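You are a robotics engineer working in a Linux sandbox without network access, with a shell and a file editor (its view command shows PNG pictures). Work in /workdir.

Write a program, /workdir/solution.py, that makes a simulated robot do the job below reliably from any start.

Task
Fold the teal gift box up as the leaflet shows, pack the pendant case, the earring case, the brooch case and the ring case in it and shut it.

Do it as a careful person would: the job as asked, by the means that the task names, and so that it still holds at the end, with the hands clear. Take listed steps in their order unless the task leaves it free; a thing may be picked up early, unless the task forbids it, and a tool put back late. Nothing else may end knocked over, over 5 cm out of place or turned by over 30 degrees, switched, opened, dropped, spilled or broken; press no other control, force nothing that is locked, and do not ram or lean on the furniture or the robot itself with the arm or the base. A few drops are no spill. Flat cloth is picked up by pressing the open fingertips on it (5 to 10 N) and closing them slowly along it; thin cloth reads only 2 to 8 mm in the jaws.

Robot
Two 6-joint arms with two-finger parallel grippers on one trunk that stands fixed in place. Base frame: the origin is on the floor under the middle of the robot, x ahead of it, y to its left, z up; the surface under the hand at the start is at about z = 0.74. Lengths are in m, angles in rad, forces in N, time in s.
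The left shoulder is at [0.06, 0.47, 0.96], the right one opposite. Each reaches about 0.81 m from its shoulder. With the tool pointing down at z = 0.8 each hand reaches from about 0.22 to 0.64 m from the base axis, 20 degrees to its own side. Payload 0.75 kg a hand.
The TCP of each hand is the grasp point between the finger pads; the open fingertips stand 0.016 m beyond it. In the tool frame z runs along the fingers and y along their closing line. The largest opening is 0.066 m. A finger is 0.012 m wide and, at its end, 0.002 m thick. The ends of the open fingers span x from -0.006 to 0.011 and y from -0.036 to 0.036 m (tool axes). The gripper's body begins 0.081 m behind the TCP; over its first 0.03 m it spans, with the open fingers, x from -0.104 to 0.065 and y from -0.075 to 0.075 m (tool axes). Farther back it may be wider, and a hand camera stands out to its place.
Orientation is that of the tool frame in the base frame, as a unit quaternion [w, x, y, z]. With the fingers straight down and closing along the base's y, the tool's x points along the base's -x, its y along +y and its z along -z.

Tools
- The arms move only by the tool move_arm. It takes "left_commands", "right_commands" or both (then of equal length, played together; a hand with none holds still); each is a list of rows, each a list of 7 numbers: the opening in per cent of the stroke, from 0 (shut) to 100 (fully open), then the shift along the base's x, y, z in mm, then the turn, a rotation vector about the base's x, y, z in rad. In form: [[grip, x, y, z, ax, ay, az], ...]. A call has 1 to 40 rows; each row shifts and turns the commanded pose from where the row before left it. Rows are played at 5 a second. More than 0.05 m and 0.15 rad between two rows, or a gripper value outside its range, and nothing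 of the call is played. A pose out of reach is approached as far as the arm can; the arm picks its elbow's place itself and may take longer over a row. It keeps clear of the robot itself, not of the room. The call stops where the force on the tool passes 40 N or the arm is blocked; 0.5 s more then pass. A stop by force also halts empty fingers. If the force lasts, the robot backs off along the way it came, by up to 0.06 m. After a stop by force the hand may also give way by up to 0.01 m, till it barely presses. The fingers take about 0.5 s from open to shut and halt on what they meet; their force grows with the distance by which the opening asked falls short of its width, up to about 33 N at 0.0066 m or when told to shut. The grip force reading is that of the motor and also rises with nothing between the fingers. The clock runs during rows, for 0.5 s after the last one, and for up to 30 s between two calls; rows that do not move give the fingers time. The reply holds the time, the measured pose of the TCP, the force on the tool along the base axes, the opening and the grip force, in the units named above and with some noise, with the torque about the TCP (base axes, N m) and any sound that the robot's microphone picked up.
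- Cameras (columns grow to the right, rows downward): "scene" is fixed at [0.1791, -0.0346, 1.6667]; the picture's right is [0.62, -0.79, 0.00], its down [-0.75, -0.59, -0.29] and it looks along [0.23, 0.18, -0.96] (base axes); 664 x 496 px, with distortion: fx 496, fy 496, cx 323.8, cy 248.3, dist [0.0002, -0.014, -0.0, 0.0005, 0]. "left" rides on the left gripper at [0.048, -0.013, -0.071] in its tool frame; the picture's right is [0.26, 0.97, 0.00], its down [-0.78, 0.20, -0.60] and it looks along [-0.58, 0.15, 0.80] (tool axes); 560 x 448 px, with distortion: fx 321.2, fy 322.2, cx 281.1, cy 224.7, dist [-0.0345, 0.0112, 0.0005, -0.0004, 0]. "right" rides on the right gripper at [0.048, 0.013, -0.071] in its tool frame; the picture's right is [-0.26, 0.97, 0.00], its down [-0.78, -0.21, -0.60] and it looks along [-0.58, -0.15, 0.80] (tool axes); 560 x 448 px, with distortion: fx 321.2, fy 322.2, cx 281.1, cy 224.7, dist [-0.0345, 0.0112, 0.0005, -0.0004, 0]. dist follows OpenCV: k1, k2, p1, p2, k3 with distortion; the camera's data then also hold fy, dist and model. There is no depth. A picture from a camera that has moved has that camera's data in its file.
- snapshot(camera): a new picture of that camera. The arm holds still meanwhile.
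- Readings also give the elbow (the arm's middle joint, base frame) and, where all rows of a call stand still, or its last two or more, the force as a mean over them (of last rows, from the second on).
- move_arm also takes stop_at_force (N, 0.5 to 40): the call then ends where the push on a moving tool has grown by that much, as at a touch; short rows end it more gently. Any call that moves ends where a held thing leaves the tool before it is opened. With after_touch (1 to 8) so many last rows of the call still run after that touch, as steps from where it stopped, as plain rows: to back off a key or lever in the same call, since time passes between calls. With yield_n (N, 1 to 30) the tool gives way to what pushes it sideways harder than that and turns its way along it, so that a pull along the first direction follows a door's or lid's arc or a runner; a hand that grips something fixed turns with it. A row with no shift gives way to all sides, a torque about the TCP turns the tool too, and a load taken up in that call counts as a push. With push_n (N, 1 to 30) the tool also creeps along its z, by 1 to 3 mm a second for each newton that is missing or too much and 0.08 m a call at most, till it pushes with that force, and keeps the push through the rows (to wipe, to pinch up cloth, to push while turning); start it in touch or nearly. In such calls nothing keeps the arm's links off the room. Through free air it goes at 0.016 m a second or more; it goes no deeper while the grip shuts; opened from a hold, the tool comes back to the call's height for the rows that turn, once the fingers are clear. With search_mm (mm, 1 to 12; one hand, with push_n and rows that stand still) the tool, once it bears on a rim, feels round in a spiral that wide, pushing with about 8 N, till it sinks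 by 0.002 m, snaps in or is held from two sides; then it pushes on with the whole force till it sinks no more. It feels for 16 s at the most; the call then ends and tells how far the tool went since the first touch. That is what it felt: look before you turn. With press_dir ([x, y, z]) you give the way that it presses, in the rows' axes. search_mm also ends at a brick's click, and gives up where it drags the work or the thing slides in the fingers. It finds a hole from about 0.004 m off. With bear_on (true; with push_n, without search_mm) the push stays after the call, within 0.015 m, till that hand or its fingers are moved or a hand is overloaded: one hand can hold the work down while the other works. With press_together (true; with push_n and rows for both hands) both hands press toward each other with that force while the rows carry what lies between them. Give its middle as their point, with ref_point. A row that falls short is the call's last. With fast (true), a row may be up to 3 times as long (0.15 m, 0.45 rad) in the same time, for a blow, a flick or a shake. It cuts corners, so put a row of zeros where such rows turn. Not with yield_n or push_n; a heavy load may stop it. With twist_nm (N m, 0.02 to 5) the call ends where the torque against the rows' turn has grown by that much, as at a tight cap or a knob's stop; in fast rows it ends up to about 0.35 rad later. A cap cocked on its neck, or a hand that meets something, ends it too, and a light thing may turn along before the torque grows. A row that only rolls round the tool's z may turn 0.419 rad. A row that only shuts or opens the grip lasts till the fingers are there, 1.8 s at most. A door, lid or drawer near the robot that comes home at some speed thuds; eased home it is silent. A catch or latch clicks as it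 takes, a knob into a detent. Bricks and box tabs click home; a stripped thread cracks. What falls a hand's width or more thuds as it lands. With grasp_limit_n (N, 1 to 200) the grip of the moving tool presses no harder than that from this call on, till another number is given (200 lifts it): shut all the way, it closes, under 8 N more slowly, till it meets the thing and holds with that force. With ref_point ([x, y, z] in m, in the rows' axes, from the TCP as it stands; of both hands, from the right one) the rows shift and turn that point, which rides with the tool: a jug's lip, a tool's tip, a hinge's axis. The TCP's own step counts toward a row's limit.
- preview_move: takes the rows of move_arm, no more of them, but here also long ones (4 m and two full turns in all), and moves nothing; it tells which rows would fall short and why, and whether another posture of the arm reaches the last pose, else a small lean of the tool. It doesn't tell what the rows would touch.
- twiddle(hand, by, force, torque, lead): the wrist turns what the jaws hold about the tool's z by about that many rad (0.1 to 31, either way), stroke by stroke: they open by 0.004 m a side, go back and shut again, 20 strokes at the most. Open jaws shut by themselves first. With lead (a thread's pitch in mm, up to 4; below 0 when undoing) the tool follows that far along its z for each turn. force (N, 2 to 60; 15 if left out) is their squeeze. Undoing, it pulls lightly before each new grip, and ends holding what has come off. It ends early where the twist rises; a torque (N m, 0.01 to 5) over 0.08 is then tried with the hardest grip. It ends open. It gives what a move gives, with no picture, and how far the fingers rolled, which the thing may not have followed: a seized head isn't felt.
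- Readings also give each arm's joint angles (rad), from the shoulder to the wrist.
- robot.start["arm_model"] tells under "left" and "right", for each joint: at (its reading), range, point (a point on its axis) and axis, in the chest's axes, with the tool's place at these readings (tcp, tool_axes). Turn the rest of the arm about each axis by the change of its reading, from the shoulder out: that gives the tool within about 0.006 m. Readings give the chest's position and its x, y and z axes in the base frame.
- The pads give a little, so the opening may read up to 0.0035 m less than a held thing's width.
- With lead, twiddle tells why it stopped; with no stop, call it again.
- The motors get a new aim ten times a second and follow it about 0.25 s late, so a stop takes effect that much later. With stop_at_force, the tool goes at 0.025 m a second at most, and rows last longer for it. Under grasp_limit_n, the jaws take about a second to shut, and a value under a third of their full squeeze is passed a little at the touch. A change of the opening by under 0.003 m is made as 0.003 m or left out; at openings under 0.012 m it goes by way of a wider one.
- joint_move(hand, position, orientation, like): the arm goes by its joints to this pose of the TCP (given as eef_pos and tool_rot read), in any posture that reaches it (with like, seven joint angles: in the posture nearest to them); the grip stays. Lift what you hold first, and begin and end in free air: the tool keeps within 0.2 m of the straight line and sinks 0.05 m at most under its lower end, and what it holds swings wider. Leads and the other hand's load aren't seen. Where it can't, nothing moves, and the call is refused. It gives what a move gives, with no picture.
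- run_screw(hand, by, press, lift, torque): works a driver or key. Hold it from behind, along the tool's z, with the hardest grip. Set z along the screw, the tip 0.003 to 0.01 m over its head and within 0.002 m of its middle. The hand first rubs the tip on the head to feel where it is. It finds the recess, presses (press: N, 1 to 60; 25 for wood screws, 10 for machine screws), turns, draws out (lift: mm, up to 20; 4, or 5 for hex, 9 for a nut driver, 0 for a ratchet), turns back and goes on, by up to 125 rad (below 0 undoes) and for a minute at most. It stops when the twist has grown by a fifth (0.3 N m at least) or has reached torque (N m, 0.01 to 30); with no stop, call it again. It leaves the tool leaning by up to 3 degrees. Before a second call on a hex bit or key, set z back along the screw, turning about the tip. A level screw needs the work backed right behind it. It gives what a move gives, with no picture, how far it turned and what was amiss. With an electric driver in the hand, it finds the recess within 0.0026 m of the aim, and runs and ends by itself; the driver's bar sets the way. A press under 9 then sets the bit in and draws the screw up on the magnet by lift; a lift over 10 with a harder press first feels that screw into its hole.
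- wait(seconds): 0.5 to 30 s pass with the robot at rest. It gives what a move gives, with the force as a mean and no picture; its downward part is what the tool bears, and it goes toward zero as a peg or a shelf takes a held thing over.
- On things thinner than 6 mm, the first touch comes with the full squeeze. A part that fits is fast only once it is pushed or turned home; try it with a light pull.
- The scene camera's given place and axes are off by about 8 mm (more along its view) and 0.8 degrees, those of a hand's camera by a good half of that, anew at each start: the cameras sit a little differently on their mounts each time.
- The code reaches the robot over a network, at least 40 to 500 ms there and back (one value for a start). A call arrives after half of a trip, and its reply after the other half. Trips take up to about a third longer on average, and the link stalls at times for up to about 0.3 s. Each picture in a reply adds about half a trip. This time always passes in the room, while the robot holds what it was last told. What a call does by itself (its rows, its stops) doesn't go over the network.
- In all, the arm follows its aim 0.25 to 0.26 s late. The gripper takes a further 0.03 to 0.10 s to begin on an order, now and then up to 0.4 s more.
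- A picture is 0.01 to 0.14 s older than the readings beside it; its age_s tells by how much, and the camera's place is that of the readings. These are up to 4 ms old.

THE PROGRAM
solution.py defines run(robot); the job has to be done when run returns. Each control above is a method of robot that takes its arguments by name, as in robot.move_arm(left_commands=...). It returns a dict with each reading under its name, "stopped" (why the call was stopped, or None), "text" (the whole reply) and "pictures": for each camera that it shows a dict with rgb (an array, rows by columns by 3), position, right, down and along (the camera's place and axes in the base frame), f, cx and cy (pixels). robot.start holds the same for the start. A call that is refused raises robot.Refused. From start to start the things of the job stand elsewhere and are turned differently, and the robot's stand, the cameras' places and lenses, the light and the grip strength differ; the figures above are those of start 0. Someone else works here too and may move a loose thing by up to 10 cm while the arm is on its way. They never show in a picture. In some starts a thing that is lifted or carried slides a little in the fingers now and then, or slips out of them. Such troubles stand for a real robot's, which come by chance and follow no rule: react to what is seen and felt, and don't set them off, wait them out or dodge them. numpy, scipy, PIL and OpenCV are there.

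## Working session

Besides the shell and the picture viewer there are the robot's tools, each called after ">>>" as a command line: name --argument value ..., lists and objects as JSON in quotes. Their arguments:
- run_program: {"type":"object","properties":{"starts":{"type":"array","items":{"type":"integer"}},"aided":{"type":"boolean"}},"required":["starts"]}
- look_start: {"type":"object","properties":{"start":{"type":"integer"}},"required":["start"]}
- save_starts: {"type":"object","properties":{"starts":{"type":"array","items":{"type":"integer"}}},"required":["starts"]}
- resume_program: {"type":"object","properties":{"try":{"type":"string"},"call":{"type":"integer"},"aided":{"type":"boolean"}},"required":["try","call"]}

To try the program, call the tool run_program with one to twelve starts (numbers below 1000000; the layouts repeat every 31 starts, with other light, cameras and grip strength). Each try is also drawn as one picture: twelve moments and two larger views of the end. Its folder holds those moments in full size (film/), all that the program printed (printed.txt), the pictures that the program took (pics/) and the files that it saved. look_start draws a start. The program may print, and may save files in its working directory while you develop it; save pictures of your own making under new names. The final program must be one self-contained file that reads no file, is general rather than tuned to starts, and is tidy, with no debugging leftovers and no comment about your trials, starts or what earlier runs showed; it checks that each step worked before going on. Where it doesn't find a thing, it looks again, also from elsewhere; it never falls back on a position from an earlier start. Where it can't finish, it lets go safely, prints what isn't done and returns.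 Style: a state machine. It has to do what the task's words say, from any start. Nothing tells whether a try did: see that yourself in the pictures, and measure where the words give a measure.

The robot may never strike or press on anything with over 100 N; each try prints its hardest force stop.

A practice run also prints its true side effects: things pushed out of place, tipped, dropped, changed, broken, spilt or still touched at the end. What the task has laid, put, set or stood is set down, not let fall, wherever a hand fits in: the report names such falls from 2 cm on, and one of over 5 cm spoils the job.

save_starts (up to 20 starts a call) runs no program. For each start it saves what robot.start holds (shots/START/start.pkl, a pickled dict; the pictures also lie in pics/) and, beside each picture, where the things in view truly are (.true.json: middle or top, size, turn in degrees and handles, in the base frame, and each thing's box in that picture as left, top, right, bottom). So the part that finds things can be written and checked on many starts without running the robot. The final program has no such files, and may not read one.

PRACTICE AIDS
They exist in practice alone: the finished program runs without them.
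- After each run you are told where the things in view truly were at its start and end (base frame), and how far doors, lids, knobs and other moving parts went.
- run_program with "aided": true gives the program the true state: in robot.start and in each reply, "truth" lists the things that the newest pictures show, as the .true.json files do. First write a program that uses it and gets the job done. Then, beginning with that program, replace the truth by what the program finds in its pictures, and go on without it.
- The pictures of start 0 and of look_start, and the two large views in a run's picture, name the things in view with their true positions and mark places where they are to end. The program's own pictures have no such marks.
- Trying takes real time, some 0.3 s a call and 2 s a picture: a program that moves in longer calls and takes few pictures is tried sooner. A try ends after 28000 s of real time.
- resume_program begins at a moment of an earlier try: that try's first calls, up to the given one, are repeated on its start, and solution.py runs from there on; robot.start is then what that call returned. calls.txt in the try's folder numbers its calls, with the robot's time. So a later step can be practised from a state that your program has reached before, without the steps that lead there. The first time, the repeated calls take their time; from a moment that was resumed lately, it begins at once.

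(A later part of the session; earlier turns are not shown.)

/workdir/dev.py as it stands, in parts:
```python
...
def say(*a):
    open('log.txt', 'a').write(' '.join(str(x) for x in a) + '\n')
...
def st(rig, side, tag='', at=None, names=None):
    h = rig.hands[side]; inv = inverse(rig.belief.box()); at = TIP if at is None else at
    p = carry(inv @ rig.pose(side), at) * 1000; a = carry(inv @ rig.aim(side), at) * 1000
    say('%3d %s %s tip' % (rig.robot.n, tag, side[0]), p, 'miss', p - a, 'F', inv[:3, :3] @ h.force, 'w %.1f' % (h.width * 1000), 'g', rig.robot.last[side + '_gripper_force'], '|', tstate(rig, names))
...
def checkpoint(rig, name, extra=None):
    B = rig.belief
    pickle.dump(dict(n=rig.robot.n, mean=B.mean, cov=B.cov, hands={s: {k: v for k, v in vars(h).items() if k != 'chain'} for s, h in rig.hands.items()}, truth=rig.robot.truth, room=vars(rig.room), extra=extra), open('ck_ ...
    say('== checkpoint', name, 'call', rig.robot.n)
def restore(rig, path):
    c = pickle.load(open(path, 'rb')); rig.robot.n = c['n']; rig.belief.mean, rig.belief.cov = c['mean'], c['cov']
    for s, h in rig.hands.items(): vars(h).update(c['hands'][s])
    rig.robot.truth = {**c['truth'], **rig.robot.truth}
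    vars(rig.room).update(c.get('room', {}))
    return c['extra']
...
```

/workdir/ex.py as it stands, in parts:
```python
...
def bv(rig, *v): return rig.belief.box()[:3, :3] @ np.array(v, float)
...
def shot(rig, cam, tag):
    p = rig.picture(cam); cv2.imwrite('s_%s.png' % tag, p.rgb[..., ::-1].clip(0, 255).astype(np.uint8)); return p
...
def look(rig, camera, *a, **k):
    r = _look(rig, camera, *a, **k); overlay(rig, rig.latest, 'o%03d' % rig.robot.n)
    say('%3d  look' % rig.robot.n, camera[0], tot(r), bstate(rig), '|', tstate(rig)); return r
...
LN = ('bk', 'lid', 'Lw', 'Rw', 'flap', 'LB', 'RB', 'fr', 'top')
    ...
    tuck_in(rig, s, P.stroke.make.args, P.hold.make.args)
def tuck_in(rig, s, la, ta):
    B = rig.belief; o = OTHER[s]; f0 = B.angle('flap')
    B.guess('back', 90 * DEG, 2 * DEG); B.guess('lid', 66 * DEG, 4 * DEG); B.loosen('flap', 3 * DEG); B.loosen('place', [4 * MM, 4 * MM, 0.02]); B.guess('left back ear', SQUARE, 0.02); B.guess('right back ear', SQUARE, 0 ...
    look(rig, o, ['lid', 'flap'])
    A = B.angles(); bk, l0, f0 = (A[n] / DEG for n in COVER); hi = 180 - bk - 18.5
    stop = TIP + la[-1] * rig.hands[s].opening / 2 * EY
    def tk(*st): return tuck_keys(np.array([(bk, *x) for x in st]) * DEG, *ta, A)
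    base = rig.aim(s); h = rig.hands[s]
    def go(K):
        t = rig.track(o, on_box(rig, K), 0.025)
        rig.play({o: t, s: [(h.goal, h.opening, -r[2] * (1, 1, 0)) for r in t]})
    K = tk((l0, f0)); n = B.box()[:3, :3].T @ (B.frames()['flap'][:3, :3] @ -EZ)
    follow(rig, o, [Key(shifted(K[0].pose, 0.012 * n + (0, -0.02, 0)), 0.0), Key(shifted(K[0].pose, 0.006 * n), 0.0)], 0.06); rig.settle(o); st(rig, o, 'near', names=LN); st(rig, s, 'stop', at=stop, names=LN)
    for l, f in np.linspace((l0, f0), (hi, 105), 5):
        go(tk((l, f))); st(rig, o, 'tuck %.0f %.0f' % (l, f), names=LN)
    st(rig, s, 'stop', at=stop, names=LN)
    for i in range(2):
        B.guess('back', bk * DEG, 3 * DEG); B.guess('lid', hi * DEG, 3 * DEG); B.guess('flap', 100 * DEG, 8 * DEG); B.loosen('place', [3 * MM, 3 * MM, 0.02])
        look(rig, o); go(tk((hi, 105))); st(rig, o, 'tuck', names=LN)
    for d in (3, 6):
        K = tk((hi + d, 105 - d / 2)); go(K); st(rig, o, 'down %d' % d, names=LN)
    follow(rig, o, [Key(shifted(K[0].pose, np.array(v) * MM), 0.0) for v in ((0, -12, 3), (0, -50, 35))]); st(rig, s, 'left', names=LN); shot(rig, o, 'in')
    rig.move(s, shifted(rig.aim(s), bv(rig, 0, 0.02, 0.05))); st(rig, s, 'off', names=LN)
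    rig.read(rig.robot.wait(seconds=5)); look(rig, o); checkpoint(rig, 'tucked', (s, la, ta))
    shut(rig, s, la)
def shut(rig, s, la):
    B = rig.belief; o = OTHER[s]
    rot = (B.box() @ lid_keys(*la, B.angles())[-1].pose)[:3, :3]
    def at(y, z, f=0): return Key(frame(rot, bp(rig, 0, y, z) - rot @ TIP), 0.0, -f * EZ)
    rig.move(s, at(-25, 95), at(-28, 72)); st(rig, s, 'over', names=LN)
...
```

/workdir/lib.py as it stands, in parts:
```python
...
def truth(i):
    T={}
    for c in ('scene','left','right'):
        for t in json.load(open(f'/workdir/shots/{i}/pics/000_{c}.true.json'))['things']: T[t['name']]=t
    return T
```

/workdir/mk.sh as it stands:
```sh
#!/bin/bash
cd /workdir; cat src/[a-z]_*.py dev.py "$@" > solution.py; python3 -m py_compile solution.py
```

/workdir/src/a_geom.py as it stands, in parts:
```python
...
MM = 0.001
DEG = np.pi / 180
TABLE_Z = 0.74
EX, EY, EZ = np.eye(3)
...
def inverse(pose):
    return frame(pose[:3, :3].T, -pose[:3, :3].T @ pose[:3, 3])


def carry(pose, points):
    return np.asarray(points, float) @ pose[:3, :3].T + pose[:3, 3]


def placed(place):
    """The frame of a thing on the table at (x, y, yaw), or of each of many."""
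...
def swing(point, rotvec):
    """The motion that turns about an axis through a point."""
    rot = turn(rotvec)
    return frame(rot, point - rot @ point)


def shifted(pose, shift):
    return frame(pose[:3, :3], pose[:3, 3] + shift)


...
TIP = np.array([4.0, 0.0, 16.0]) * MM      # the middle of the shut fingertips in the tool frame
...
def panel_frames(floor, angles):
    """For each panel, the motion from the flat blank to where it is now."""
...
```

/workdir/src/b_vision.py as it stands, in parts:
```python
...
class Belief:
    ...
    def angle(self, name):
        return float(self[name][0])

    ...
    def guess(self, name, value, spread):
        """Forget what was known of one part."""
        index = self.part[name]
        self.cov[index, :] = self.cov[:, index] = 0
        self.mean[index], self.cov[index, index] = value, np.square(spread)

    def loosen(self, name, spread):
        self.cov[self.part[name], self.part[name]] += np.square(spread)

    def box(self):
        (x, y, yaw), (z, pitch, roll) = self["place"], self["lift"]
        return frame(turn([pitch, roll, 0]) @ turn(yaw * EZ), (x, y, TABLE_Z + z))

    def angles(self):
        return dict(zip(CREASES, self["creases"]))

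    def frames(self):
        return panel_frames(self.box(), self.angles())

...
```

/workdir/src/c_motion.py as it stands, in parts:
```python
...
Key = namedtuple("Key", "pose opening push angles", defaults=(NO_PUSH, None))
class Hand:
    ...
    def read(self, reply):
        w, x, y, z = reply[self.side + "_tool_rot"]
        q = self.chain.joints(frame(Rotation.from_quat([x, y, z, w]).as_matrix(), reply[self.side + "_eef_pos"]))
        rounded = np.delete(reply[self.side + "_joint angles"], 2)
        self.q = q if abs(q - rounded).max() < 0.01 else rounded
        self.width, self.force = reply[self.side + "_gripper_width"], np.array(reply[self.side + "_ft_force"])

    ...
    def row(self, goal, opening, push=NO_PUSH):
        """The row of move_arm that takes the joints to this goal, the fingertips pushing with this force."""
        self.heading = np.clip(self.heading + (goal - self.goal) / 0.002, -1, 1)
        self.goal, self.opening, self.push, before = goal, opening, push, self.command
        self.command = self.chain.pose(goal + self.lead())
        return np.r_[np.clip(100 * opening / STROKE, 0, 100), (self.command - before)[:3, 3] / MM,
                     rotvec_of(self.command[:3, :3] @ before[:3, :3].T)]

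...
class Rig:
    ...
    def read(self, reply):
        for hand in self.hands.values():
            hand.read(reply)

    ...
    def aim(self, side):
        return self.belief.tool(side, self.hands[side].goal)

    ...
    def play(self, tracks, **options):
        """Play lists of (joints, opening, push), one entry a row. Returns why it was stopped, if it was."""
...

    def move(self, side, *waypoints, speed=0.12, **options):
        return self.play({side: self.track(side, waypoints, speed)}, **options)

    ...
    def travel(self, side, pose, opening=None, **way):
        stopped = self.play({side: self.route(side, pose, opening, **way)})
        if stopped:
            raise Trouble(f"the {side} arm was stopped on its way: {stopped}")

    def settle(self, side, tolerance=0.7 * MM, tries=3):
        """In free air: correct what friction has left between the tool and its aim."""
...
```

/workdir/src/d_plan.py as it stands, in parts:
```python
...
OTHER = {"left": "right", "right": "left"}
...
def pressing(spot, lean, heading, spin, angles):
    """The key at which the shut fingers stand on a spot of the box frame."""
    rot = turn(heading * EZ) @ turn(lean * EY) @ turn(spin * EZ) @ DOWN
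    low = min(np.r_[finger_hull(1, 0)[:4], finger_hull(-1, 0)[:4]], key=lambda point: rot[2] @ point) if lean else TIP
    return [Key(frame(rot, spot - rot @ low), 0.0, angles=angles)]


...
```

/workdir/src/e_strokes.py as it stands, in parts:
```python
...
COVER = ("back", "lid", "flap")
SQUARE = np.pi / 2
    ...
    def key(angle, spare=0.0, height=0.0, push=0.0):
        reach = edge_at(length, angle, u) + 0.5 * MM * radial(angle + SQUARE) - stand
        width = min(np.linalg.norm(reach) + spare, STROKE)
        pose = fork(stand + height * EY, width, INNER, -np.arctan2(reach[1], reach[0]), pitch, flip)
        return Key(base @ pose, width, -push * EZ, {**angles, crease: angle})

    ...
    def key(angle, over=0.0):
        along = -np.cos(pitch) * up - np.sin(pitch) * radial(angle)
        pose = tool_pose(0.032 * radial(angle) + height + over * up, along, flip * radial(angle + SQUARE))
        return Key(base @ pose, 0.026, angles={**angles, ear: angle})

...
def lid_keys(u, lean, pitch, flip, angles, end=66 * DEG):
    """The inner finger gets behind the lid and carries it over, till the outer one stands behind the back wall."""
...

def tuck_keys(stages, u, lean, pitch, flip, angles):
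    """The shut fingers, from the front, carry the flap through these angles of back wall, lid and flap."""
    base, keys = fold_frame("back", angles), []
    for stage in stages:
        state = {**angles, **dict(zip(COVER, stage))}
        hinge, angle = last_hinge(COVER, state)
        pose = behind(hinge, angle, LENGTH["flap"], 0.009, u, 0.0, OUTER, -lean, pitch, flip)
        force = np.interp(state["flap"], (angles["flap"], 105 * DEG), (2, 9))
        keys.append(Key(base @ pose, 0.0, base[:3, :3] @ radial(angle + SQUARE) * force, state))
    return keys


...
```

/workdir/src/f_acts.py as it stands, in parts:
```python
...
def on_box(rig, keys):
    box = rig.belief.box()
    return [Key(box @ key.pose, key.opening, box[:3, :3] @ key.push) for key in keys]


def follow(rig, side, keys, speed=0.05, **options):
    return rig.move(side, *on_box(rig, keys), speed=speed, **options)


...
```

```bash
cd /workdir && ./LL
```

```text
plan 1.9s ('left', [0.0, 0.559, 0.0, 1.0], array([  4. , -75. ,  56.6]), 4, array([397.8, -36.1,  -5.5]))
393  look l 42/45 box 333 -9 y-45.8 bk 31~3 flap 46~3 | box 334 -6 741 y-45 t0 in 98? bk 31 flap 46
399  look l 45/47 box 395 -34 y-5.9 bk 32~3 flap 46~3 | box 397 -31 741 y-6 t0 in 98? bk 30 flap 46
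(0.0, 0.8028514559173916, 0.0, 1)
402 hold r tip [ -0.7 -63.5  43.5] miss [-0.7 -0.  -2. ] F [-2.9 -2.9 18.4] | box 398 -31 741 y-5 t0 bk 30 lid -0? flap 46?
404 to 5 l tip [ -0.4  88.1 111.9] miss [-0.4  0.9  1. ] F [-5.9  5.3  0.4] w 59.1 g 0.0 | box 398 -30 742 y-5 t0 bk 88 lid 8 flap 46
405 to 50 l tip [-2.1 51.4 63. ] miss [-2.1 -0.   0.9] F [-4.4  3.7  4.7] w 59.4 g 0.6 | box 398 -30 741 y-5 t0 bk 91 lid 48 flap 46
407 left l tip [-1.9 50.6 62.3] miss [-1.9 -0.9  0.3] F [-3.7  2.7  2.8] w 59.1 g 0.2 | box 398 -31 741 y-5 t0 bk 91 lid 49 flap 46
408 to 66 l tip [-1.8 42.8 49.9] miss [-1.8 -0.2  0.5] F [-4.2  5.7  5.5] w 59.4 g 1.9 | box 398 -31 741 y-5 t0 bk 91 lid 64 flap 46
== checkpoint k70 call 408
409  look r 46/46 box 395 -34 y-5.7 bk 90~2 lid 65~2 flap 44~2 | box 398 -31 741 y-5 t0 in 98 bk 91 lid 64 flap 46
413 near r tip [ -1.4 -69.6  91.4] miss [-1.4 -0.2 -0.9] F [ 4.1  3.5 -3.6] | box 398 -32 741 y-6 t0 bk 91 lid 65 flap 46
413 stop l tip [-1.1 67.4 34. ] miss [-1.3 -0.8  0.2] F [-4.1  4.   4.2] w 59.4 g 1.5 | box 398 -32 741 y-6 t0 bk 91 lid 65 flap 46
414 tuck 65 44 r tip [ -1.6 -68.1  83.7] miss [-1.6 -0.8 -2.9] F [-2.7 -4.   2.5] | box 398 -32 741 y-6 t0 bk 91 lid 65 flap 50
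415 tuck 67 59 r tip [ -1.6 -66.5  77.2] miss [-1.6 -0.6 -0.5] F [-1.4 -4.4  2.6] | box 399 -32 741 y-6 t0 bk 90 lid 66 flap 62
416 tuck 68 75 r tip [ -1.9 -64.1  68.3] miss [-1.9 -1.1 -1.6] F [-2.9 -7.   2.9] | box 399 -32 741 y-6 t0 bk 90 lid 68 flap 75
417 tuck 70 90 r tip [ -3.  -59.8  63.2] miss [-3.  -0.5 -0.4] F [-1.8 -8.7  3.9] | box 399 -33 742 y-6 t0 bk 90 lid 72 flap 88
418 tuck 71 105 r tip [ -3.3 -53.8  59.4] miss [-3.3  0.8  0.8] F [-2.3 -7.1  1.9] | box 397 -36 741 y-6 t0 bk 87 lid 67 flap 105
418 stop l tip [-1.2 64.2 34.1] miss [-1.5 -3.9  0.3] F [-2.9  6.   2.2] w 59.6 g 2.4 | box 397 -36 741 y-6 t0 bk 87 lid 67 flap 105
419  look r 36/36 box 396 -38 y-6.3 bk 90~1 lid 71~3 flap 100~8 | box 397 -36 741 y-6 t0 in 98 bk 87 lid 67 flap 106
420 tuck r tip [ -4.8 -52.3  60.1] miss [-4.8  2.2  1.5] F [ 3.6  2.2 -3.4] | box 396 -37 741 y-6 t0 bk 87 lid 67 flap 102
421  look r 34/34 box 396 -40 y-6.3 bk 89~1 lid 71~3 flap 100~8 | box 396 -37 741 y-6 t0 in 98 bk 87 lid 67 flap 102
422 tuck r tip [ -4.7 -51.8  60.7] miss [-4.7  2.7  2.2] F [ 4.   0.8 -4.2] | box 396 -38 741 y-6 t0 bk 87 lid 67 flap 101
423 down 3 r tip [ -5.8 -52.5  55.8] miss [-5.8  3.4  3.5] F [ 2.1 -0.1  2.7] | box 396 -39 741 y-6 t0 bk 87 lid 67 flap 96
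424 down 6 r tip [ -6.3 -53.7  49.7] miss [-6.3  3.2  3.8] F [ 1.2 -0.3  2.8] | box 395 -39 741 y-6 t0 bk 87 lid 67 flap 87
425 left l tip [-5.7 41.4 50.9] miss [-4.1 -7.6  1.5] F [-0.8  1.2  1.5] w 59.1 g 0.0 | box 394 -40 741 y-6 t0 bk 87 lid 66 flap 55
427 off l tip [-0.4 67.  98.2] miss [ 1.2 -2.  -1.2] F [ 5.1 -3.9 -1.7] w 59.1 g 0.1 | box 404 -66 741 y7 t0 bk 60 lid 44 flap 55
429  look r FAIL box 396 -40 y-6.3 bk 89~1 lid 71~3 flap 100~8 | box 404 -66 741 y7 t0 in 98 bk 60 lid 44 flap 55
== checkpoint tucked call 429
430 over l tip [  4.5 -26.6  77. ] miss [4.5 1.4 5. ] F [-7.4  9.8  6.3] | box 397 -81 742 y9 t0 bk 86 lid 62 flap 53
431 z 60 l tip [  7.9 -28.3  73.4] miss [ 7.9  1.7 13.4] F [-7.4 13.3 14.4] | box 399 -81 741 y9 t0 bk 86 lid 65 flap 40
432 z 50 l tip [  6.5 -26.2  53.6] miss [6.5 3.8 3.6] F [-2.   4.7  8.9] | box 397 -71 741 y6 t0 bk 86 lid 84 flap -39
433 z 44 l tip [  2.3 -26.6  43.9] miss [ 2.3  3.4 -0.1] F [ 0.9  2.8 12. ] | box 392 -67 741 y5 t0 bk 90 lid 89 flap -12
434 z 40 l tip [  2.5 -27.1  43.9] miss [2.5 2.9 3.9] F [ 0.7  3.8 15.1] | box 392 -67 741 y5 t0 bk 90 lid 89 flap -12
== checkpoint shut call 434
435 up l tip [  2.3 -27.7  51.1] miss [2.3 2.3 1.1] F [ 4.3 -4.3 -2.6] | box 393 -68 741 y5 t0 bk 90 lid 83 flap -6
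436 up l tip [  1.6 -29.   89.2] miss [ 1.6  0.9 -0.8] F [-0.6  0.6 -2.8] | box 392 -71 741 y5 t0 bk 86 lid 78 flap 0
438 later l tip [  2.6 -31.2  98.5] miss [ 2.6 -1.2  8.5] F [ 2.2 -1.2 -2.2] | box 392 -71 741 y5 t0 bk 85 lid 78 flap 0
440 later l tip [  2.7 -31.9 103.2] miss [ 2.7 -2.  13.2] F [ 1.7 -1.8 -0.3] | box 392 -71 741 y5 t0 bk 85 lid 78 flap 0
442 later l tip [  3.  -32.4 105.9] miss [ 3.  -2.5 15.9] F [ 0.4 -1.2 -1. ] | box 392 -71 741 y5 t0 bk 85 lid 77 flap 0
```

```bash
cd /workdir && python3 - <<'E'
s=open('src/e_strokes.py').read()
s=s.replace('''def tuck_keys(''','''def lowered(key, lid, force):
    """The last of the lid's keys, tipped about its outer fingertip till the lid is at this angle."""
    tips = carry(key.pose, [TIP + s * key.opening / 2 * EY for s in (1, -1)])
    pivot = tips[tips[:, 1].argmax()]
    return Key(swing(pivot, (lid - key.angles["lid"]) * EX) @ key.pose, key.opening, force, {**key.angles, "lid": lid})


def tuck_keys(''')
s=s.replace('(2, 9))','(1, 7))')
open('src/e_strokes.py','w').write(s)
s=open('src/c_motion.py').read()
s=s.replace('''    def move(self, side, *waypoints''','''    def move_both(self, waypoints, speed):
        """Take each hand through its waypoints, so that they start and arrive together."""
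        tracks = {side: self.track(side, points, speed) for side, points in waypoints.items()}
        length = max(1, *map(len, tracks.values()))
        for side, track in tracks.items():
            hand = self.hands[side]
            rows = np.array([np.r_[row] for row in [(hand.goal, hand.opening, hand.push)] + track])
            at = np.linspace(0, len(track), length + 1)[1:]
            rows = np.array([np.interp(at, np.arange(len(rows)), column) for column in rows.T]).T
            tracks[side] = [(row[:6], row[6], row[7:]) for row in rows]
        return self.play(tracks)

    def move(self, side, *waypoints''')
open('src/c_motion.py','w').write(s)
s=open('ex.py').read()
i=s.index('def tuck_in(rig')
s=s[:i]+'''def tuck_in(rig, s, la, ta):
    B = rig.belief; o = OTHER[s]; f0 = B.angle('flap')
    last = lid_keys(*la, B.angles())[-1]; box0 = B.box()
    B.guess('back', 90.5 * DEG, 1 * DEG); B.guess('lid', 66 * DEG, 4 * DEG); B.loosen('flap', 3 * DEG); B.loosen('place', [4 * MM, 4 * MM, 0.02]); B.guess('left back ear', SQUARE, 0.02); B.guess('right back ear', SQUARE, 0.02)
    look(rig, o, ['lid', 'flap'])
    A = B.angles(); bk, l0, f0 = (A[n] / DEG for n in COVER)
    stop = TIP + la[-1] * rig.hands[s].opening / 2 * EY
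    def tk(l, f): return tuck_keys(np.array([(bk, l, f)]) * DEG, *ta, A)[0]
    def lk(l, down, back):
        k = lowered(last, (l + 66 - l0) * DEG, np.array([0, -back, -down])); return Key(box0 @ k.pose, k.opening, box0[:3, :3] @ k.push)
    def go(k, l, down): rig.move_both({o: on_box(rig, [k]), s: [lk(l, down, 1.5 + 0.7 * k.push[1])]}, 0.025)
    K = tk(l0, f0); n = B.box()[:3, :3].T @ (B.frames()['flap'][:3, :3] @ -EZ)
    follow(rig, o, [Key(shifted(K.pose, 0.012 * n + (0, -0.02, 0)), 0.0), Key(shifted(K.pose, 0.006 * n), 0.0)], 0.06); rig.settle(o); st(rig, o, 'near', names=LN); st(rig, s, 'stop', at=stop, names=LN)
    for l, f in np.linspace((l0, f0), (68, 103), 5):
        go(tk(l, f), l, 4); st(rig, o, 'tuck %.0f %.0f' % (l, f), names=LN)
    st(rig, s, 'stop', at=stop, names=LN)
    for l in (71, 74, 76):
        K = tk(l, 103); go(K, l, 6); st(rig, o, 'down %d' % l, names=LN)
    go(K, 80, 10); st(rig, o, 'down 80', names=LN); st(rig, s, 'stop', at=stop, names=LN)
    go(Key(shifted(K.pose, np.array([0, -12, 3]) * MM), 0.0), 83, 10); st(rig, o, 'off', names=LN)
    follow(rig, o, [Key(shifted(K.pose, np.array([0, -50, 35]) * MM), 0.0)]); st(rig, s, 'left', names=LN); shot(rig, o, 'in')
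    for l, f in ((88, 12), (93, 15), (93, 20)):
        rig.move(s, lk(l, f, 3), speed=0.02); st(rig, s, 'stop %d' % l, at=stop, names=LN)
    checkpoint(rig, 'shut', (s, la, ta))
    rig.move(s, rig.aim(s), shifted(rig.aim(s), bv(rig, 0, 0.003, 0.008)), speed=0.02); st(rig, s, 'up', names=LN)
    rig.move(s, shifted(rig.aim(s), bv(rig, 0, 0.01, 0.05))); st(rig, s, 'up', names=LN)
    for i in range(3):
        rig.read(rig.robot.wait(seconds=20)); shot(rig, o, 'end'); st(rig, s, 'later', names=LN)
'''
open('ex.py','w').write(s)
E
cat > e21.py <<'E'
def test(rig):
    tuck_in(rig, *restore(rig, '/workdir/runs/049_start14/ck_k70.pkl'))
E
./mk.sh ex.py e21.py && python3 dry.py 14 100000 | grep -E "plan|Error|Trouble|rows|\(|stop" | head -20
```

```text
410 stop l tip [ 0.  67.9 33.8] miss [0. 0. 0.] F [-0.5  0.7  1.1] w 58.8 g 0.0 | box 398 -31 741 y-5 t0? LB 90? RB 90? fr 89? top 81? bk 91? lid 64? Lw 90? Rw 90? flap 46?
415 stop l tip [ 0.  67.9 33.8] miss [0. 0. 0.] F [-0.5  0.7  1.1] w 58.8 g 0.0 | box 398 -31 741 y-5 t0? LB 90? RB 90? fr 89? top 81? bk 91? lid 64? Lw 90? Rw 90? flap 46?
419 stop l tip [ 0.  67.9 33.8] miss [-0.  0.  0.] F [-0.5  0.7  1.1] w 58.8 g 0.0 | box 398 -31 741 y-5 t0? LB 90? RB 90? fr 89? top 81? bk 91? lid 64? Lw 90? Rw 90? flap 46?
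423 stop 88 l tip [ 0.  67.9 33.8] miss [-0.  0.  0.] F [-0.5  0.7  1.1] w 58.8 g 0.0 | box 398 -31 741 y-5 t0? LB 90? RB 90? fr 89? top 81? bk 91? lid 64? Lw 90? Rw 90? flap 46?
424 stop 93 l tip [ 0.  67.9 33.8] miss [ 0. -0.  0.] F [-0.5  0.7  1.1] w 58.8 g 0.0 | box 398 -31 741 y-5 t0? LB 90? RB 90? fr 89? top 81? bk 91? lid 64? Lw 90? Rw 90? flap 46?
425 stop 93 l tip [ 0.  67.9 33.8] miss [-0. -0.  0.] F [-0.5  0.7  1.1] w 58.8 g 0.0 | box 398 -31 741 y-5 t0? LB 90? RB 90? fr 89? top 81? bk 91? lid 64? Lw 90? Rw 90? flap 46?
rows 50
```

>>> resume_program --try "049_start14" --call 408 --aided true

```text
start 14: the program ran to its end; ended at 1031 s after 28 calls; force stops 0; side effects: set box lid is still touched; picture: runs/050_start14/film.png
truly, at the start (base frame, m): teal gift box middle [0.374, 0.113, 0.741], turned -55.0 degrees; pendant case middle [0.412, -0.235, 0.752], turned 6.0 degrees; teal gift box inside top [0.376, 0.114, 0.743], turned -55.0 degrees; earring case middle [0.494, -0.232, 0.752], turned -4.0 degrees; brooch case middle [0.409, -0.155, 0.752], turned -1.0 degrees; ring case middle [0.491, -0.152, 0.752], turned 10.0 degrees; order tray middle [0.451, -0.193, 0.744], turned 2.0 degrees; polishing cloth middle [0.458, -0.447, 0.756], its own corners [[0.374, -0.413, 0.741], [0.354, -0.495, 0.742], [0.524, -0.445, 0.741], [0.495, -0.322, 0.741]], 32% lying open; teal gift box front wall middle [0.303, 0.063, 0.741], turned to -0.0 degrees (shut 90.0, open 0.0); teal gift box wall top middle [0.284, 0.05, 0.741], turned to -0.0 degrees (shut 90.0, open 0.0); teal gift box inner wall middle [0.265, 0.037, 0.741], turned to 0.0 degrees (shut 90.0, open 0.0); teal gift box left front ear middle [0.241, 0.15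, 0.741], turned to -0.0 degrees (shut 90.0, open 0.0); teal gift box left side middle [0.313, 0.2, 0.741], turned to 0.0 degrees (shut 90.0, open 0.0); teal gift box right front ear middle [0.363, -0.025, 0.741], turned to -0.0 degrees (shut 90.0, open 0.0); teal gift box right side middle [0.435, 0.026, 0.741], turned to 0.0 degrees (shut 90.0, open 0.0); teal gift box back wall middle [0.445, 0.163, 0.741], turned to -0.0 degrees (shut 90.0, open 0.0)
truly, at the end (base frame, m): teal gift box middle [0.397, -0.054, 0.741], turned -2.0 degrees; pendant case middle [0.421, -0.262, 0.752], turned 10.0 degrees; teal gift box inside top [0.397, -0.052, 0.743], turned -2.0 degrees; earring case middle [0.502, -0.253, 0.752], turned 1.0 degrees; brooch case middle [0.412, -0.183, 0.752], turned 3.0 degrees; ring case middle [0.493, -0.174, 0.752], turned 15.0 degrees; teal gift box lid middle [0.399, -0.002, 0.829], turned to 59.6 degrees (shut 90.0, open 0.0); teal gift box wall top middle [0.395, -0.117, 0.782], turned to 80.5 degrees (shut 90.0, open 0.0); teal gift box lid flap middle [0.397, -0.049, 0.888], turned to 29.3 degrees (shut 90.0, open 0.0); teal gift box front wall middle [0.394, -0.12, 0.762], turned to 89.3 degrees (shut 90.0, open 0.0); teal gift box inner wall middle [0.395, -0.113, 0.763], turned to 98.4 degrees (shut 90.0, open 0.0); teal gift box right lid wing middle [0.481, -0.019, 0.823], turned to 89.3 degrees (shut 90.0, open 0.0); teal gift box back wall middle [0.4, 0.022, 0.759], turned to 62.9 degrees (shut 90.0, open 0.0); teal gift box left lid wing middle [0.317, -0.013, 0.823], turned to 89.6 degrees (shut 90.0, open 0.0); teal gift box right back ear middle [0.464, 0.008, 0.762], turned to 86.8 degrees (shut 90.0, open 0.0); teal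 gift box left back ear middle [0.336, 0.013, 0.762], turned to 86.9 degrees (shut 90.0, open 0.0)
truly, parts that move: teal gift box front wall turns from 90 (shut) to 0 (open) degrees: -0 at the start, -0 to 90.3 on the way, 89.3 at the end; teal gift box wall top turns from 90 (shut) to 0 (open) degrees: -0 at the start, -0 to 80.7 on the way, 80.5 at the end; teal gift box inner wall turns from 90 (shut) to 0 (open) degrees: 0 at the start, 0 to 98.4 on the way, 98.4 at the end; teal gift box left front ear turns from 90 (shut) to 0 (open) degrees: -0 at the start, -0 to -0 on the way, -0 at the end; teal gift box left side turns from 90 (shut) to 0 (open) degrees: 0 at the start, 0 to 88.7 on the way, 88.7 at the end; teal gift box right front ear turns from 90 (shut) to 0 (open) degrees: -0 at the start, -0 to -0 on the way, -0 at the end; teal gift box right side turns from 90 (shut) to 0 (open) degrees: 0 at the start, 0 to 88.7 on the way, 88.7 at the end; teal gift box back wall turns from 90 (shut) to 0 (open) degrees: -0 at the start, -0 to 90.7 on the way, 62.9 at the end
```

```bash
cd /workdir && ./LL
```

```text
409  look r 46/46 box 395 -34 y-5.7 bk 90~1 lid 65~1 flap 44~2 | box 398 -31 741 y-5 t0 in 98 bk 91 lid 64 flap 46
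413 near r tip [ -0.9 -71.3  91.7] miss [-0.9 -1.8 -0.9] F [-0.2  2.1 -2.9] | box 398 -32 741 y-6 t0 bk 91 lid 65 flap 46
413 stop l tip [-0.9 67.3 34.3] miss [-1.1 -0.8  0.5] F [-3.8  4.3  3.6] w 59.4 g 0.8 | box 398 -32 741 y-6 t0 bk 91 lid 65 flap 46
414 tuck 65 44 r tip [ -1.6 -68.2  86. ] miss [-1.6 -0.7 -0.9] F [-2.6 -5.1  2.4] | box 398 -32 741 y-6 t0 bk 91 lid 65 flap 46
415 tuck 66 59 r tip [ -1.3 -66.4  79.6] miss [-1.3 -0.6 -0.3] F [-2.3 -3.9  2.5] | box 398 -32 741 y-6 t0 bk 89 lid 69 flap 51
416 tuck 66 74 r tip [ -1.5 -64.2  72.6] miss [-1.5 -1.5 -1.1] F [-2.7 -6.1  1.7] | box 398 -32 741 y-6 t0 bk 88 lid 71 flap 63
417 tuck 67 88 r tip [ -1.4 -60.8  67.8] miss [-1.4 -1.8 -1. ] F [-3.8 -8.6  1.9] | box 399 -31 741 y-6 t0 bk 87 lid 73 flap 73
418 tuck 68 103 r tip [ -1.7 -55.5  65.6] miss [-1.7 -1.1  0.5] F [-3.5 -9.8  3.6] | box 399 -32 741 y-6 t0 bk 86 lid 79 flap 80
418 stop l tip [-0.3 69.2 31.3] miss [-0.6  1.1 -2.5] F [-4.8 12.6  6.8] w 59.9 g 2.8 | box 399 -32 741 y-6 t0 bk 86 lid 79 flap 80
419 down 71 r tip [  0.4 -54.   64.5] miss [0.4 1.6 5.8] F [-1.7 -7.2  9.3] | box 400 -30 741 y-5 t0 bk 85 lid 80 flap 76
420 down 74 r tip [  2.1 -53.4  64.2] miss [ 2.1  3.  11.9] F [ -4.2 -12.2  15.9] | box 402 -30 741 y-5 t0 bk 85 lid 80 flap 76
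421 down 76 r tip [  2.8 -53.1  64.2] miss [ 2.8  3.5 16.1] F [ -6.2 -14.8  20.1] | box 402 -30 741 y-5 t0 bk 85 lid 80 flap 76
422 down 80 r tip [  3.1 -53.4  64.2] miss [ 3.1  3.3 16.1] F [ -4.7 -14.1  18. ] | box 402 -30 741 y-5 t0 bk 85 lid 80 flap 76
422 stop l tip [ 3.1 74.5 38.8] miss [2.9 6.4 5. ] F [-13.2  23.6  17.6] w 57.4 g 0.1 | box 402 -30 741 y-5 t0 bk 85 lid 80 flap 76
423 off r tip [  0.7 -68.7  55.7] miss [ 0.7 -0.   4.6] F [ 1.8  2.9 -2.6] | box 398 -31 741 y-5 t0 bk 91 lid 85 flap 34
424 left l tip [-1.9 40.  38.9] miss [-2.1  0.4 -2. ] F [-6.4  6.   7.9] w 59.1 g 0.1 | box 398 -31 741 y-5 t0 bk 91 lid 86 flap 32
426 stop 88 l tip [-0.3 67.7 35.4] miss [-0.5 -0.4  1.6] F [-5.1  7.7 13.4] w 58.8 g 0.0 | box 399 -33 741 y-5 t0 bk 91 lid 86 flap 23
427 stop 93 l tip [ 0.3 66.7 39.5] miss [ 0.1 -1.4  5.7] F [-7.4 11.6 17.8] w 58.5 g 0.0 | box 400 -35 741 y-5 t0 bk 91 lid 87 flap 13
428 stop 93 l tip [ 1.1 65.9 39.4] miss [ 0.9 -2.2  5.6] F [-5.   9.5 20.3] w 58.5 g 0.2 | box 400 -35 741 y-5 t0 bk 91 lid 87 flap 12
== checkpoint shut call 428
429 up l tip [-0.9 41.7 44.6] miss [-1.1 -0.1  0.8] F [ 2.5 -4.3 -0.7] w 59.1 g 0.2 | box 399 -33 741 y-5 t0 bk 86 lid 89 flap 29
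430 up l tip [ 0.6 51.6 91.6] miss [ 0.5 -0.1 -2.2] F [ 5.5 -5.8 -1.9] w 59.1 g 0.1 | box 397 -54 741 y-2 t0 bk 66 lid 61 flap 29
432 later l tip [ 1.1 53.  96.7] miss [1.  1.3 2.9] F [ 2.8 -3.  -0.7] w 59.1 g 0.1 | box 397 -54 741 y-2 t0 bk 64 lid 60 flap 29
434 later l tip [  1.6  52.9 100.6] miss [1.4 1.2 6.8] F [ 1.5 -2.1 -0.3] w 59.1 g 0.0 | box 397 -54 741 y-2 t0 bk 63 lid 60 flap 29
436 later l tip [  1.7  52.9 102. ] miss [1.5 1.1 8.1] F [ 1.5 -0.7  0. ] w 59.1 g 0.1 | box 397 -54 741 y-2 t0 bk 63 lid 60 flap 29
```

```bash
cd /workdir && cat > e22.py <<'E'
def test(rig):
    restore(rig, '/workdir/runs/016_start14/ck_cal.pkl')
    s = 'left'; h = rig.hands[s]
    for name, lean, heading, spin in (('upright', 0, 0, 0), ('x lean', 35, 150, 0), ('x lean other', 35, 150, 180), ('y lean', 35, 150, 90)):
        pose = pressing(np.array([0.36, 0.37, TABLE_Z]), lean * DEG, heading * DEG, spin * DEG, None)[0].pose
        try: rig.travel(s, shifted(pose, 0.01 * EZ), 0.0)
        except Trouble as e: say(name, e); continue
        for N in (0, 20):
            p = pose if N else shifted(pose, 0.005 * EZ)
            rig.move(s, p, Key(p, 0.0, -N * EZ), speed=0.03); p0 = rig.pose(s)[:3, 3]; out = []
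            for y in (4, 10, 16, 22):
                rig.move(s, Key(shifted(p, y * MM * EY), 0.0, -N * EZ), speed=0.02); out.append('%d: moved %.1f Fy %.1f Fz %.1f' % (y, (rig.pose(s)[:3, 3] - p0)[1] * 1000, h.force[1], h.force[2]))
            say(name, N, ' | '.join(out))
            rig.move(s, rig.pose(s), shifted(rig.pose(s), 0.01 * EZ), shifted(pose, 0.01 * EZ))
E
./mk.sh ex.py e22.py && python3 dry.py 14 100000 | tail -12
```

```text
upright 0 4: moved 4.0 Fy 0.7 Fz 1.1 | 10: moved 10.0 Fy 0.7 Fz 1.1 | 16: moved 16.0 Fy 0.7 Fz 1.1 | 22: moved 22.0 Fy 0.7 Fz 1.1
upright 20 4: moved 4.0 Fy 0.7 Fz 1.1 | 10: moved 10.0 Fy 0.7 Fz 1.1 | 16: moved 16.0 Fy 0.7 Fz 1.1 | 22: moved 22.0 Fy 0.7 Fz 1.1
x lean 0 4: moved 4.0 Fy 0.7 Fz 1.1 | 10: moved 10.0 Fy 0.7 Fz 1.1 | 16: moved 16.0 Fy 0.7 Fz 1.1 | 22: moved 22.0 Fy 0.7 Fz 1.1
x lean 20 4: moved 4.0 Fy 0.7 Fz 1.1 | 10: moved 10.0 Fy 0.7 Fz 1.1 | 16: moved 16.0 Fy 0.7 Fz 1.1 | 22: moved 22.0 Fy 0.7 Fz 1.1
x lean other 0 4: moved 4.0 Fy 0.7 Fz 1.1 | 10: moved 10.0 Fy 0.7 Fz 1.1 | 16: moved 16.0 Fy 0.7 Fz 1.1 | 22: moved 22.0 Fy 0.7 Fz 1.1
x lean other 20 4: moved 4.0 Fy 0.7 Fz 1.1 | 10: moved 10.0 Fy 0.7 Fz 1.1 | 16: moved 16.0 Fy 0.7 Fz 1.1 | 22: moved 22.0 Fy 0.7 Fz 1.1
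y lean 0 4: moved 4.0 Fy 0.7 Fz 1.1 | 10: moved 10.0 Fy 0.7 Fz 1.1 | 16: moved 16.0 Fy 0.7 Fz 1.1 | 22: moved 22.0 Fy 0.7 Fz 1.1
y lean 20 4: moved 4.0 Fy 0.7 Fz 1.1 | 10: moved 10.0 Fy 0.7 Fz 1.1 | 16: moved 16.0 Fy 0.7 Fz 1.1 | 22: moved 22.0 Fy 0.7 Fz 1.1

rows 324
```

>>> resume_program --try "016_start14" --call 27 --aided true

```text
start 14: the program ran to its end; ended at 184 s after 55 calls; force stops 0; side effects: none; picture: runs/051_start14/film.png
truly, at the start (base frame, m): teal gift box middle [0.374, 0.113, 0.741], turned -55.0 degrees; pendant case middle [0.412, -0.235, 0.752], turned 6.0 degrees; teal gift box inside top [0.376, 0.114, 0.743], turned -55.0 degrees; earring case middle [0.494, -0.232, 0.752], turned -4.0 degrees; brooch case middle [0.409, -0.155, 0.752], turned -1.0 degrees; ring case middle [0.491, -0.152, 0.752], turned 10.0 degrees; order tray middle [0.451, -0.193, 0.744], turned 2.0 degrees; polishing cloth middle [0.458, -0.447, 0.756], its own corners [[0.374, -0.413, 0.741], [0.354, -0.495, 0.742], [0.524, -0.445, 0.741], [0.495, -0.322, 0.741]], 32% lying open; teal gift box front wall middle [0.303, 0.063, 0.741], turned to -0.0 degrees (shut 90.0, open 0.0); teal gift box wall top middle [0.284, 0.05, 0.741], turned to -0.0 degrees (shut 90.0, open 0.0); teal gift box inner wall middle [0.265, 0.037, 0.741], turned to 0.0 degrees (shut 90.0, open 0.0); teal gift box left front ear middle [0.241, 0.15, 0.741], turned to -0.0 degrees (shut 90.0, open 0.0); teal gift box left side middle [0.313, 0.2, 0.741], turned to 0.0 degrees (shut 90.0, open 0.0); teal gift box right front ear middle [0.363, -0.025, 0.741], turned to -0.0 degrees (shut 90.0, open 0.0); teal gift box right side middle [0.435, 0.026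, 0.741], turned to 0.0 degrees (shut 90.0, open 0.0); teal gift box back wall middle [0.445, 0.163, 0.741], turned to -0.0 degrees (shut 90.0, open 0.0)
truly, at the end (base frame, m): teal gift box middle [0.374, 0.113, 0.741], turned -55.0 degrees; pendant case middle [0.412, -0.235, 0.752], turned 6.0 degrees; teal gift box inside top [0.376, 0.114, 0.743], turned -55.0 degrees; earring case middle [0.494, -0.232, 0.752], turned -4.0 degrees; brooch case middle [0.409, -0.155, 0.752], turned -1.0 degrees; ring case middle [0.491, -0.152, 0.752], turned 10.0 degrees; teal gift box left back ear middle [0.384, 0.25, 0.741], turned to 0.0 degrees (shut 90.0, open 0.0); teal gift box left lid wing middle [0.459, 0.29, 0.741], turned to 0.0 degrees (shut 90.0, open 0.0); teal gift box left side middle [0.313, 0.2, 0.741], turned to 0.0 degrees (shut 90.0, open 0.0); folded work t-shirt middle [0.436, 0.549, 0.749], turned -99.0 degrees; polishing cloth middle [0.458, -0.447, 0.756], its own corners [[0.374, -0.413, 0.741], [0.354, -0.495, 0.742], [0.524, -0.445, 0.741], [0.495, -0.322, 0.741]], 32% lying open; folded work t-shirt middle [0.439, 0.569, 0.769], turned -100.0 degrees; teal gift box lid middle [0.512, 0.21, 0.741], turned to -0.0 degrees (shut 90.0, open 0.0); teal gift box back wall middle [0.445, 0.163, 0.741], turned to -0.0 degrees (shut 90.0, open 0.0); teal gift box lid flap middle [0.575, 0.254, 0.741], turned to 0.0 degrees (shut 90.0, open 0.0); order tray middle [0.451, -0.193, 0.744], turned 2.0 degrees
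truly, parts that move: teal gift box front wall turns from 90 (shut) to 0 (open) degrees: -0 at the start, -0 to -0 on the way, -0 at the end; teal gift box wall top turns from 90 (shut) to 0 (open) degrees: -0 at the start, -0 to -0 on the way, -0 at the end; teal gift box inner wall turns from 90 (shut) to 0 (open) degrees: 0 at the start, 0 to 0 on the way, 0 at the end; teal gift box left front ear turns from 90 (shut) to 0 (open) degrees: -0 at the start, -0 to -0 on the way, -0 at the end; teal gift box left side turns from 90 (shut) to 0 (open) degrees: 0 at the start, 0 to 0 on the way, 0 at the end; teal gift box right front ear turns from 90 (shut) to 0 (open) degrees: -0 at the start, -0 to -0 on the way, -0 at the end; teal gift box right side turns from 90 (shut) to 0 (open) degrees: 0 at the start, 0 to 0 on the way, 0 at the end; teal gift box back wall turns from 90 (shut) to 0 (open) degrees: -0 at the start, -0 to -0 on the way, -0 at the end
```

```bash
cd /workdir && ./LL
```

```text
upright 0 4: moved 4.1 Fy -0.7 Fz -2.6 | 10: moved 9.0 Fy -1.3 Fz -3.5 | 16: moved 14.5 Fy -2.1 Fz -3.3 | 22: moved 18.8 Fy -4.7 Fz -0.2
upright 20 4: moved 0.1 Fy -5.3 Fz 16.6 | 10: moved 2.4 Fy -10.7 Fz 7.3 | 16: moved 7.9 Fy -9.3 Fz 4.8 | 22: moved 15.5 Fy -10.7 Fz 6.7
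x lean 0 4: moved 0.8 Fy -3.8 Fz 4.6 | 10: moved 6.6 Fy -5.5 Fz 4.7 | 16: moved 12.5 Fy -4.7 Fz 2.6 | 22: moved 18.6 Fy -5.1 Fz 1.7
x lean 20 4: moved 0.2 Fy -7.7 Fz 9.0 | 10: moved 3.6 Fy -12.8 Fz 11.8 | 16: moved 7.9 Fy -15.6 Fz 10.0 | 22: moved 14.2 Fy -14.2 Fz 12.0
x lean other 0 4: moved 4.7 Fy 0.0 Fz 0.8 | 10: moved 10.2 Fy -0.5 Fz -1.1 | 16: moved 16.0 Fy -0.8 Fz -1.8 | 22: moved 22.3 Fy -1.1 Fz -2.2
x lean other 20 4: moved 0.3 Fy -6.1 Fz 8.4 | 10: moved 3.0 Fy -12.2 Fz 10.0 | 16: moved 8.5 Fy -11.4 Fz 8.3 | 22: moved 15.2 Fy -12.5 Fz 8.1
y lean 0 4: moved 0.9 Fy -1.6 Fz 0.5 | 10: moved 7.1 Fy -0.9 Fz -2.0 | 16: moved 12.0 Fy -3.0 Fz -1.6 | 22: moved 18.1 Fy -1.9 Fz -0.2
y lean 20 4: moved 0.2 Fy -7.6 Fz 8.1 | 10: moved 3.8 Fy -12.6 Fz 9.6 | 16: moved 8.5 Fy -12.1 Fz 9.4 | 22: moved 15.2 Fy -12.5 Fz 9.0
```

```bash
cd /workdir && python3 - <<'E'
s=open('ex.py').read()
i=s.index("    for l, f in np.linspace((l0, f0), (68, 103), 5):"); j=s.index("    go(K, 80, 10)")
s=s[:i]+'''    def rel():
        T = rig.robot.truth; a = {n: T['teal gift box ' + k]['now'] * DEG for n, k in zip(COVER, ('back wall', 'lid', 'lid flap'))}
        bx = placed(B['place'] + np.r_[np.array(T['teal gift box']['centre'][:2]) - c0, 0]); F = panel_frames(bx, {**A, **a})['flap']
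        p = carry(inverse(F) @ rig.pose(o), TIP); return 'r %.1f n %.1f' % (p[1] * 1000 - 230.1, 1.5 - p[2] * 1000)
    for (l, f), off in zip(np.linspace((l0, f0), (l0 + 2, 103), 7), (0, 0, 1, 1, 1, 1, 0.5)):
        go(tk(l, f), l - 1.5 * off, 4 * (1 - off)); st(rig, o, 'tuck %.0f %.0f ' % (l, f) + rel(), names=LN)
    st(rig, s, 'stop', at=stop, names=LN)
    for l in (70, 73, 76, 78):
        K = tk(l, 103); go(K, l, 4); st(rig, o, 'down %d ' % l + rel(), names=LN)
'''+s[j:]
s=s.replace("    A = B.angles(); bk, l0, f0","    c0 = np.array(rig.robot.truth['teal gift box']['centre'][:2])\n    A = B.angles(); bk, l0, f0")
s=s.replace("1.5 + 0.7 * k.push[1]","1.0 * k.push[1]")
open('ex.py','w').write(s)
E
sed -i 's/LENGTH\["flap"\], 0.009, u/LENGTH["flap"], 0.011, u/' src/e_strokes.py
./mk.sh ex.py e21.py && python3 dry.py 14 100000 | grep -E "plan|Error|Trouble|rows|\(" | head -20
```

```text
rows 51
```

>>> resume_program --try "049_start14" --call 408 --aided true

```text
start 14: the program ran to its end; ended at 1033 s after 31 calls; force stops 0; side effects: set box lid is still touched; picture: runs/052_start14/film.png
truly, at the start (base frame, m): teal gift box middle [0.374, 0.113, 0.741], turned -55.0 degrees; pendant case middle [0.412, -0.235, 0.752], turned 6.0 degrees; teal gift box inside top [0.376, 0.114, 0.743], turned -55.0 degrees; earring case middle [0.494, -0.232, 0.752], turned -4.0 degrees; brooch case middle [0.409, -0.155, 0.752], turned -1.0 degrees; ring case middle [0.491, -0.152, 0.752], turned 10.0 degrees; order tray middle [0.451, -0.193, 0.744], turned 2.0 degrees; polishing cloth middle [0.458, -0.447, 0.756], its own corners [[0.374, -0.413, 0.741], [0.354, -0.495, 0.742], [0.524, -0.445, 0.741], [0.495, -0.322, 0.741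]], 32% lying open; teal gift box front wall middle [0.303, 0.063, 0.741], turned to -0.0 degrees (shut 90.0, open 0.0); teal gift box wall top middle [0.284, 0.05, 0.741], turned to -0.0 degrees (shut 90.0, open 0.0); teal gift box inner wall middle [0.265, 0.037, 0.741], turned to 0.0 degrees (shut 90.0, open 0.0); teal gift box left front ear middle [0.241, 0.15, 0.741], turned to -0.0 degrees (shut 90.0, open 0.0); teal gift box left side middle [0.313, 0.2, 0.741], turned to 0.0 degrees (shut 90.0, open 0.0); teal gift box right front ear middle [0.363, -0.025, 0.741], turned to -0.0 degrees (shut 90.0, open 0.0); teal gift box right side middle [0.435, 0.026, 0.741], turned to 0.0 degrees (shut 90.0, open 0.0); teal gift box back wall middle [0.445, 0.163, 0.741], turned to -0.0 degrees (shut 90.0, open 0.0)
truly, at the end (base frame, m): teal gift box middle [0.396, -0.054, 0.741], turned -2.0 degrees; pendant case middle [0.421, -0.262, 0.752], turned 10.0 degrees; teal gift box inside top [0.396, -0.052, 0.743], turned -2.0 degrees; earring case middle [0.502, -0.253, 0.752], turned 1.0 degrees; brooch case middle [0.412, -0.183, 0.752], turned 3.0 degrees; ring case middle [0.493, -0.174, 0.752], turned 15.0 degrees; teal gift box lid middle [0.398, -0.001, 0.83], turned to 58.9 degrees (shut 90.0, open 0.0); teal gift box wall top middle [0.393, -0.118, 0.782], turned to 80.4 degrees (shut 90.0, open 0.0); teal gift box lid flap middle [0.396, -0.047, 0.89], turned to 29.1 degrees (shut 90.0, open 0.0); teal gift box front wall middle [0.393, -0.121, 0.762], turned to 89.3 degrees (shut 90.0, open 0.0); teal gift box inner wall middle [0.394, -0.114, 0.763], turned to 98.4 degrees (shut 90.0, open 0.0); teal gift box right lid wing middle [0.479, -0.018, 0.824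], turned to 89.2 degrees (shut 90.0, open 0.0); teal gift box back wall middle [0.398, 0.022, 0.759], turned to 62.7 degrees (shut 90.0, open 0.0); teal gift box left lid wing middle [0.315, -0.012, 0.824], turned to 89.5 degrees (shut 90.0, open 0.0); teal gift box right back ear middle [0.462, 0.008, 0.762], turned to 86.8 degrees (shut 90.0, open 0.0); teal gift box left back ear middle [0.334, 0.013, 0.762], turned to 86.8 degrees (shut 90.0, open 0.0)
truly, parts that move: teal gift box front wall turns from 90 (shut) to 0 (open) degrees: -0 at the start, -0 to 89.4 on the way, 89.3 at the end; teal gift box wall top turns from 90 (shut) to 0 (open) degrees: -0 at the start, -0 to 80.6 on the way, 80.4 at the end; teal gift box inner wall turns from 90 (shut) to 0 (open) degrees: 0 at the start, 0 to 98.4 on the way, 98.4 at the end; teal gift box left front ear turns from 90 (shut) to 0 (open) degrees: -0 at the start, -0 to -0 on the way, -0 at the end; teal gift box left side turns from 90 (shut) to 0 (open) degrees: 0 at the start, 0 to 88.7 on the way, 88.7 at the end; teal gift box right front ear turns from 90 (shut) to 0 (open) degrees: -0 at the start, -0 to -0 on the way, -0 at the end; teal gift box right side turns from 90 (shut) to 0 (open) degrees: 0 at the start, 0 to 88.7 on the way, 88.7 at the end; teal gift box back wall turns from 90 (shut) to 0 (open) degrees: -0 at the start, -0 to 90.7 on the way, 62.7 at the end
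```

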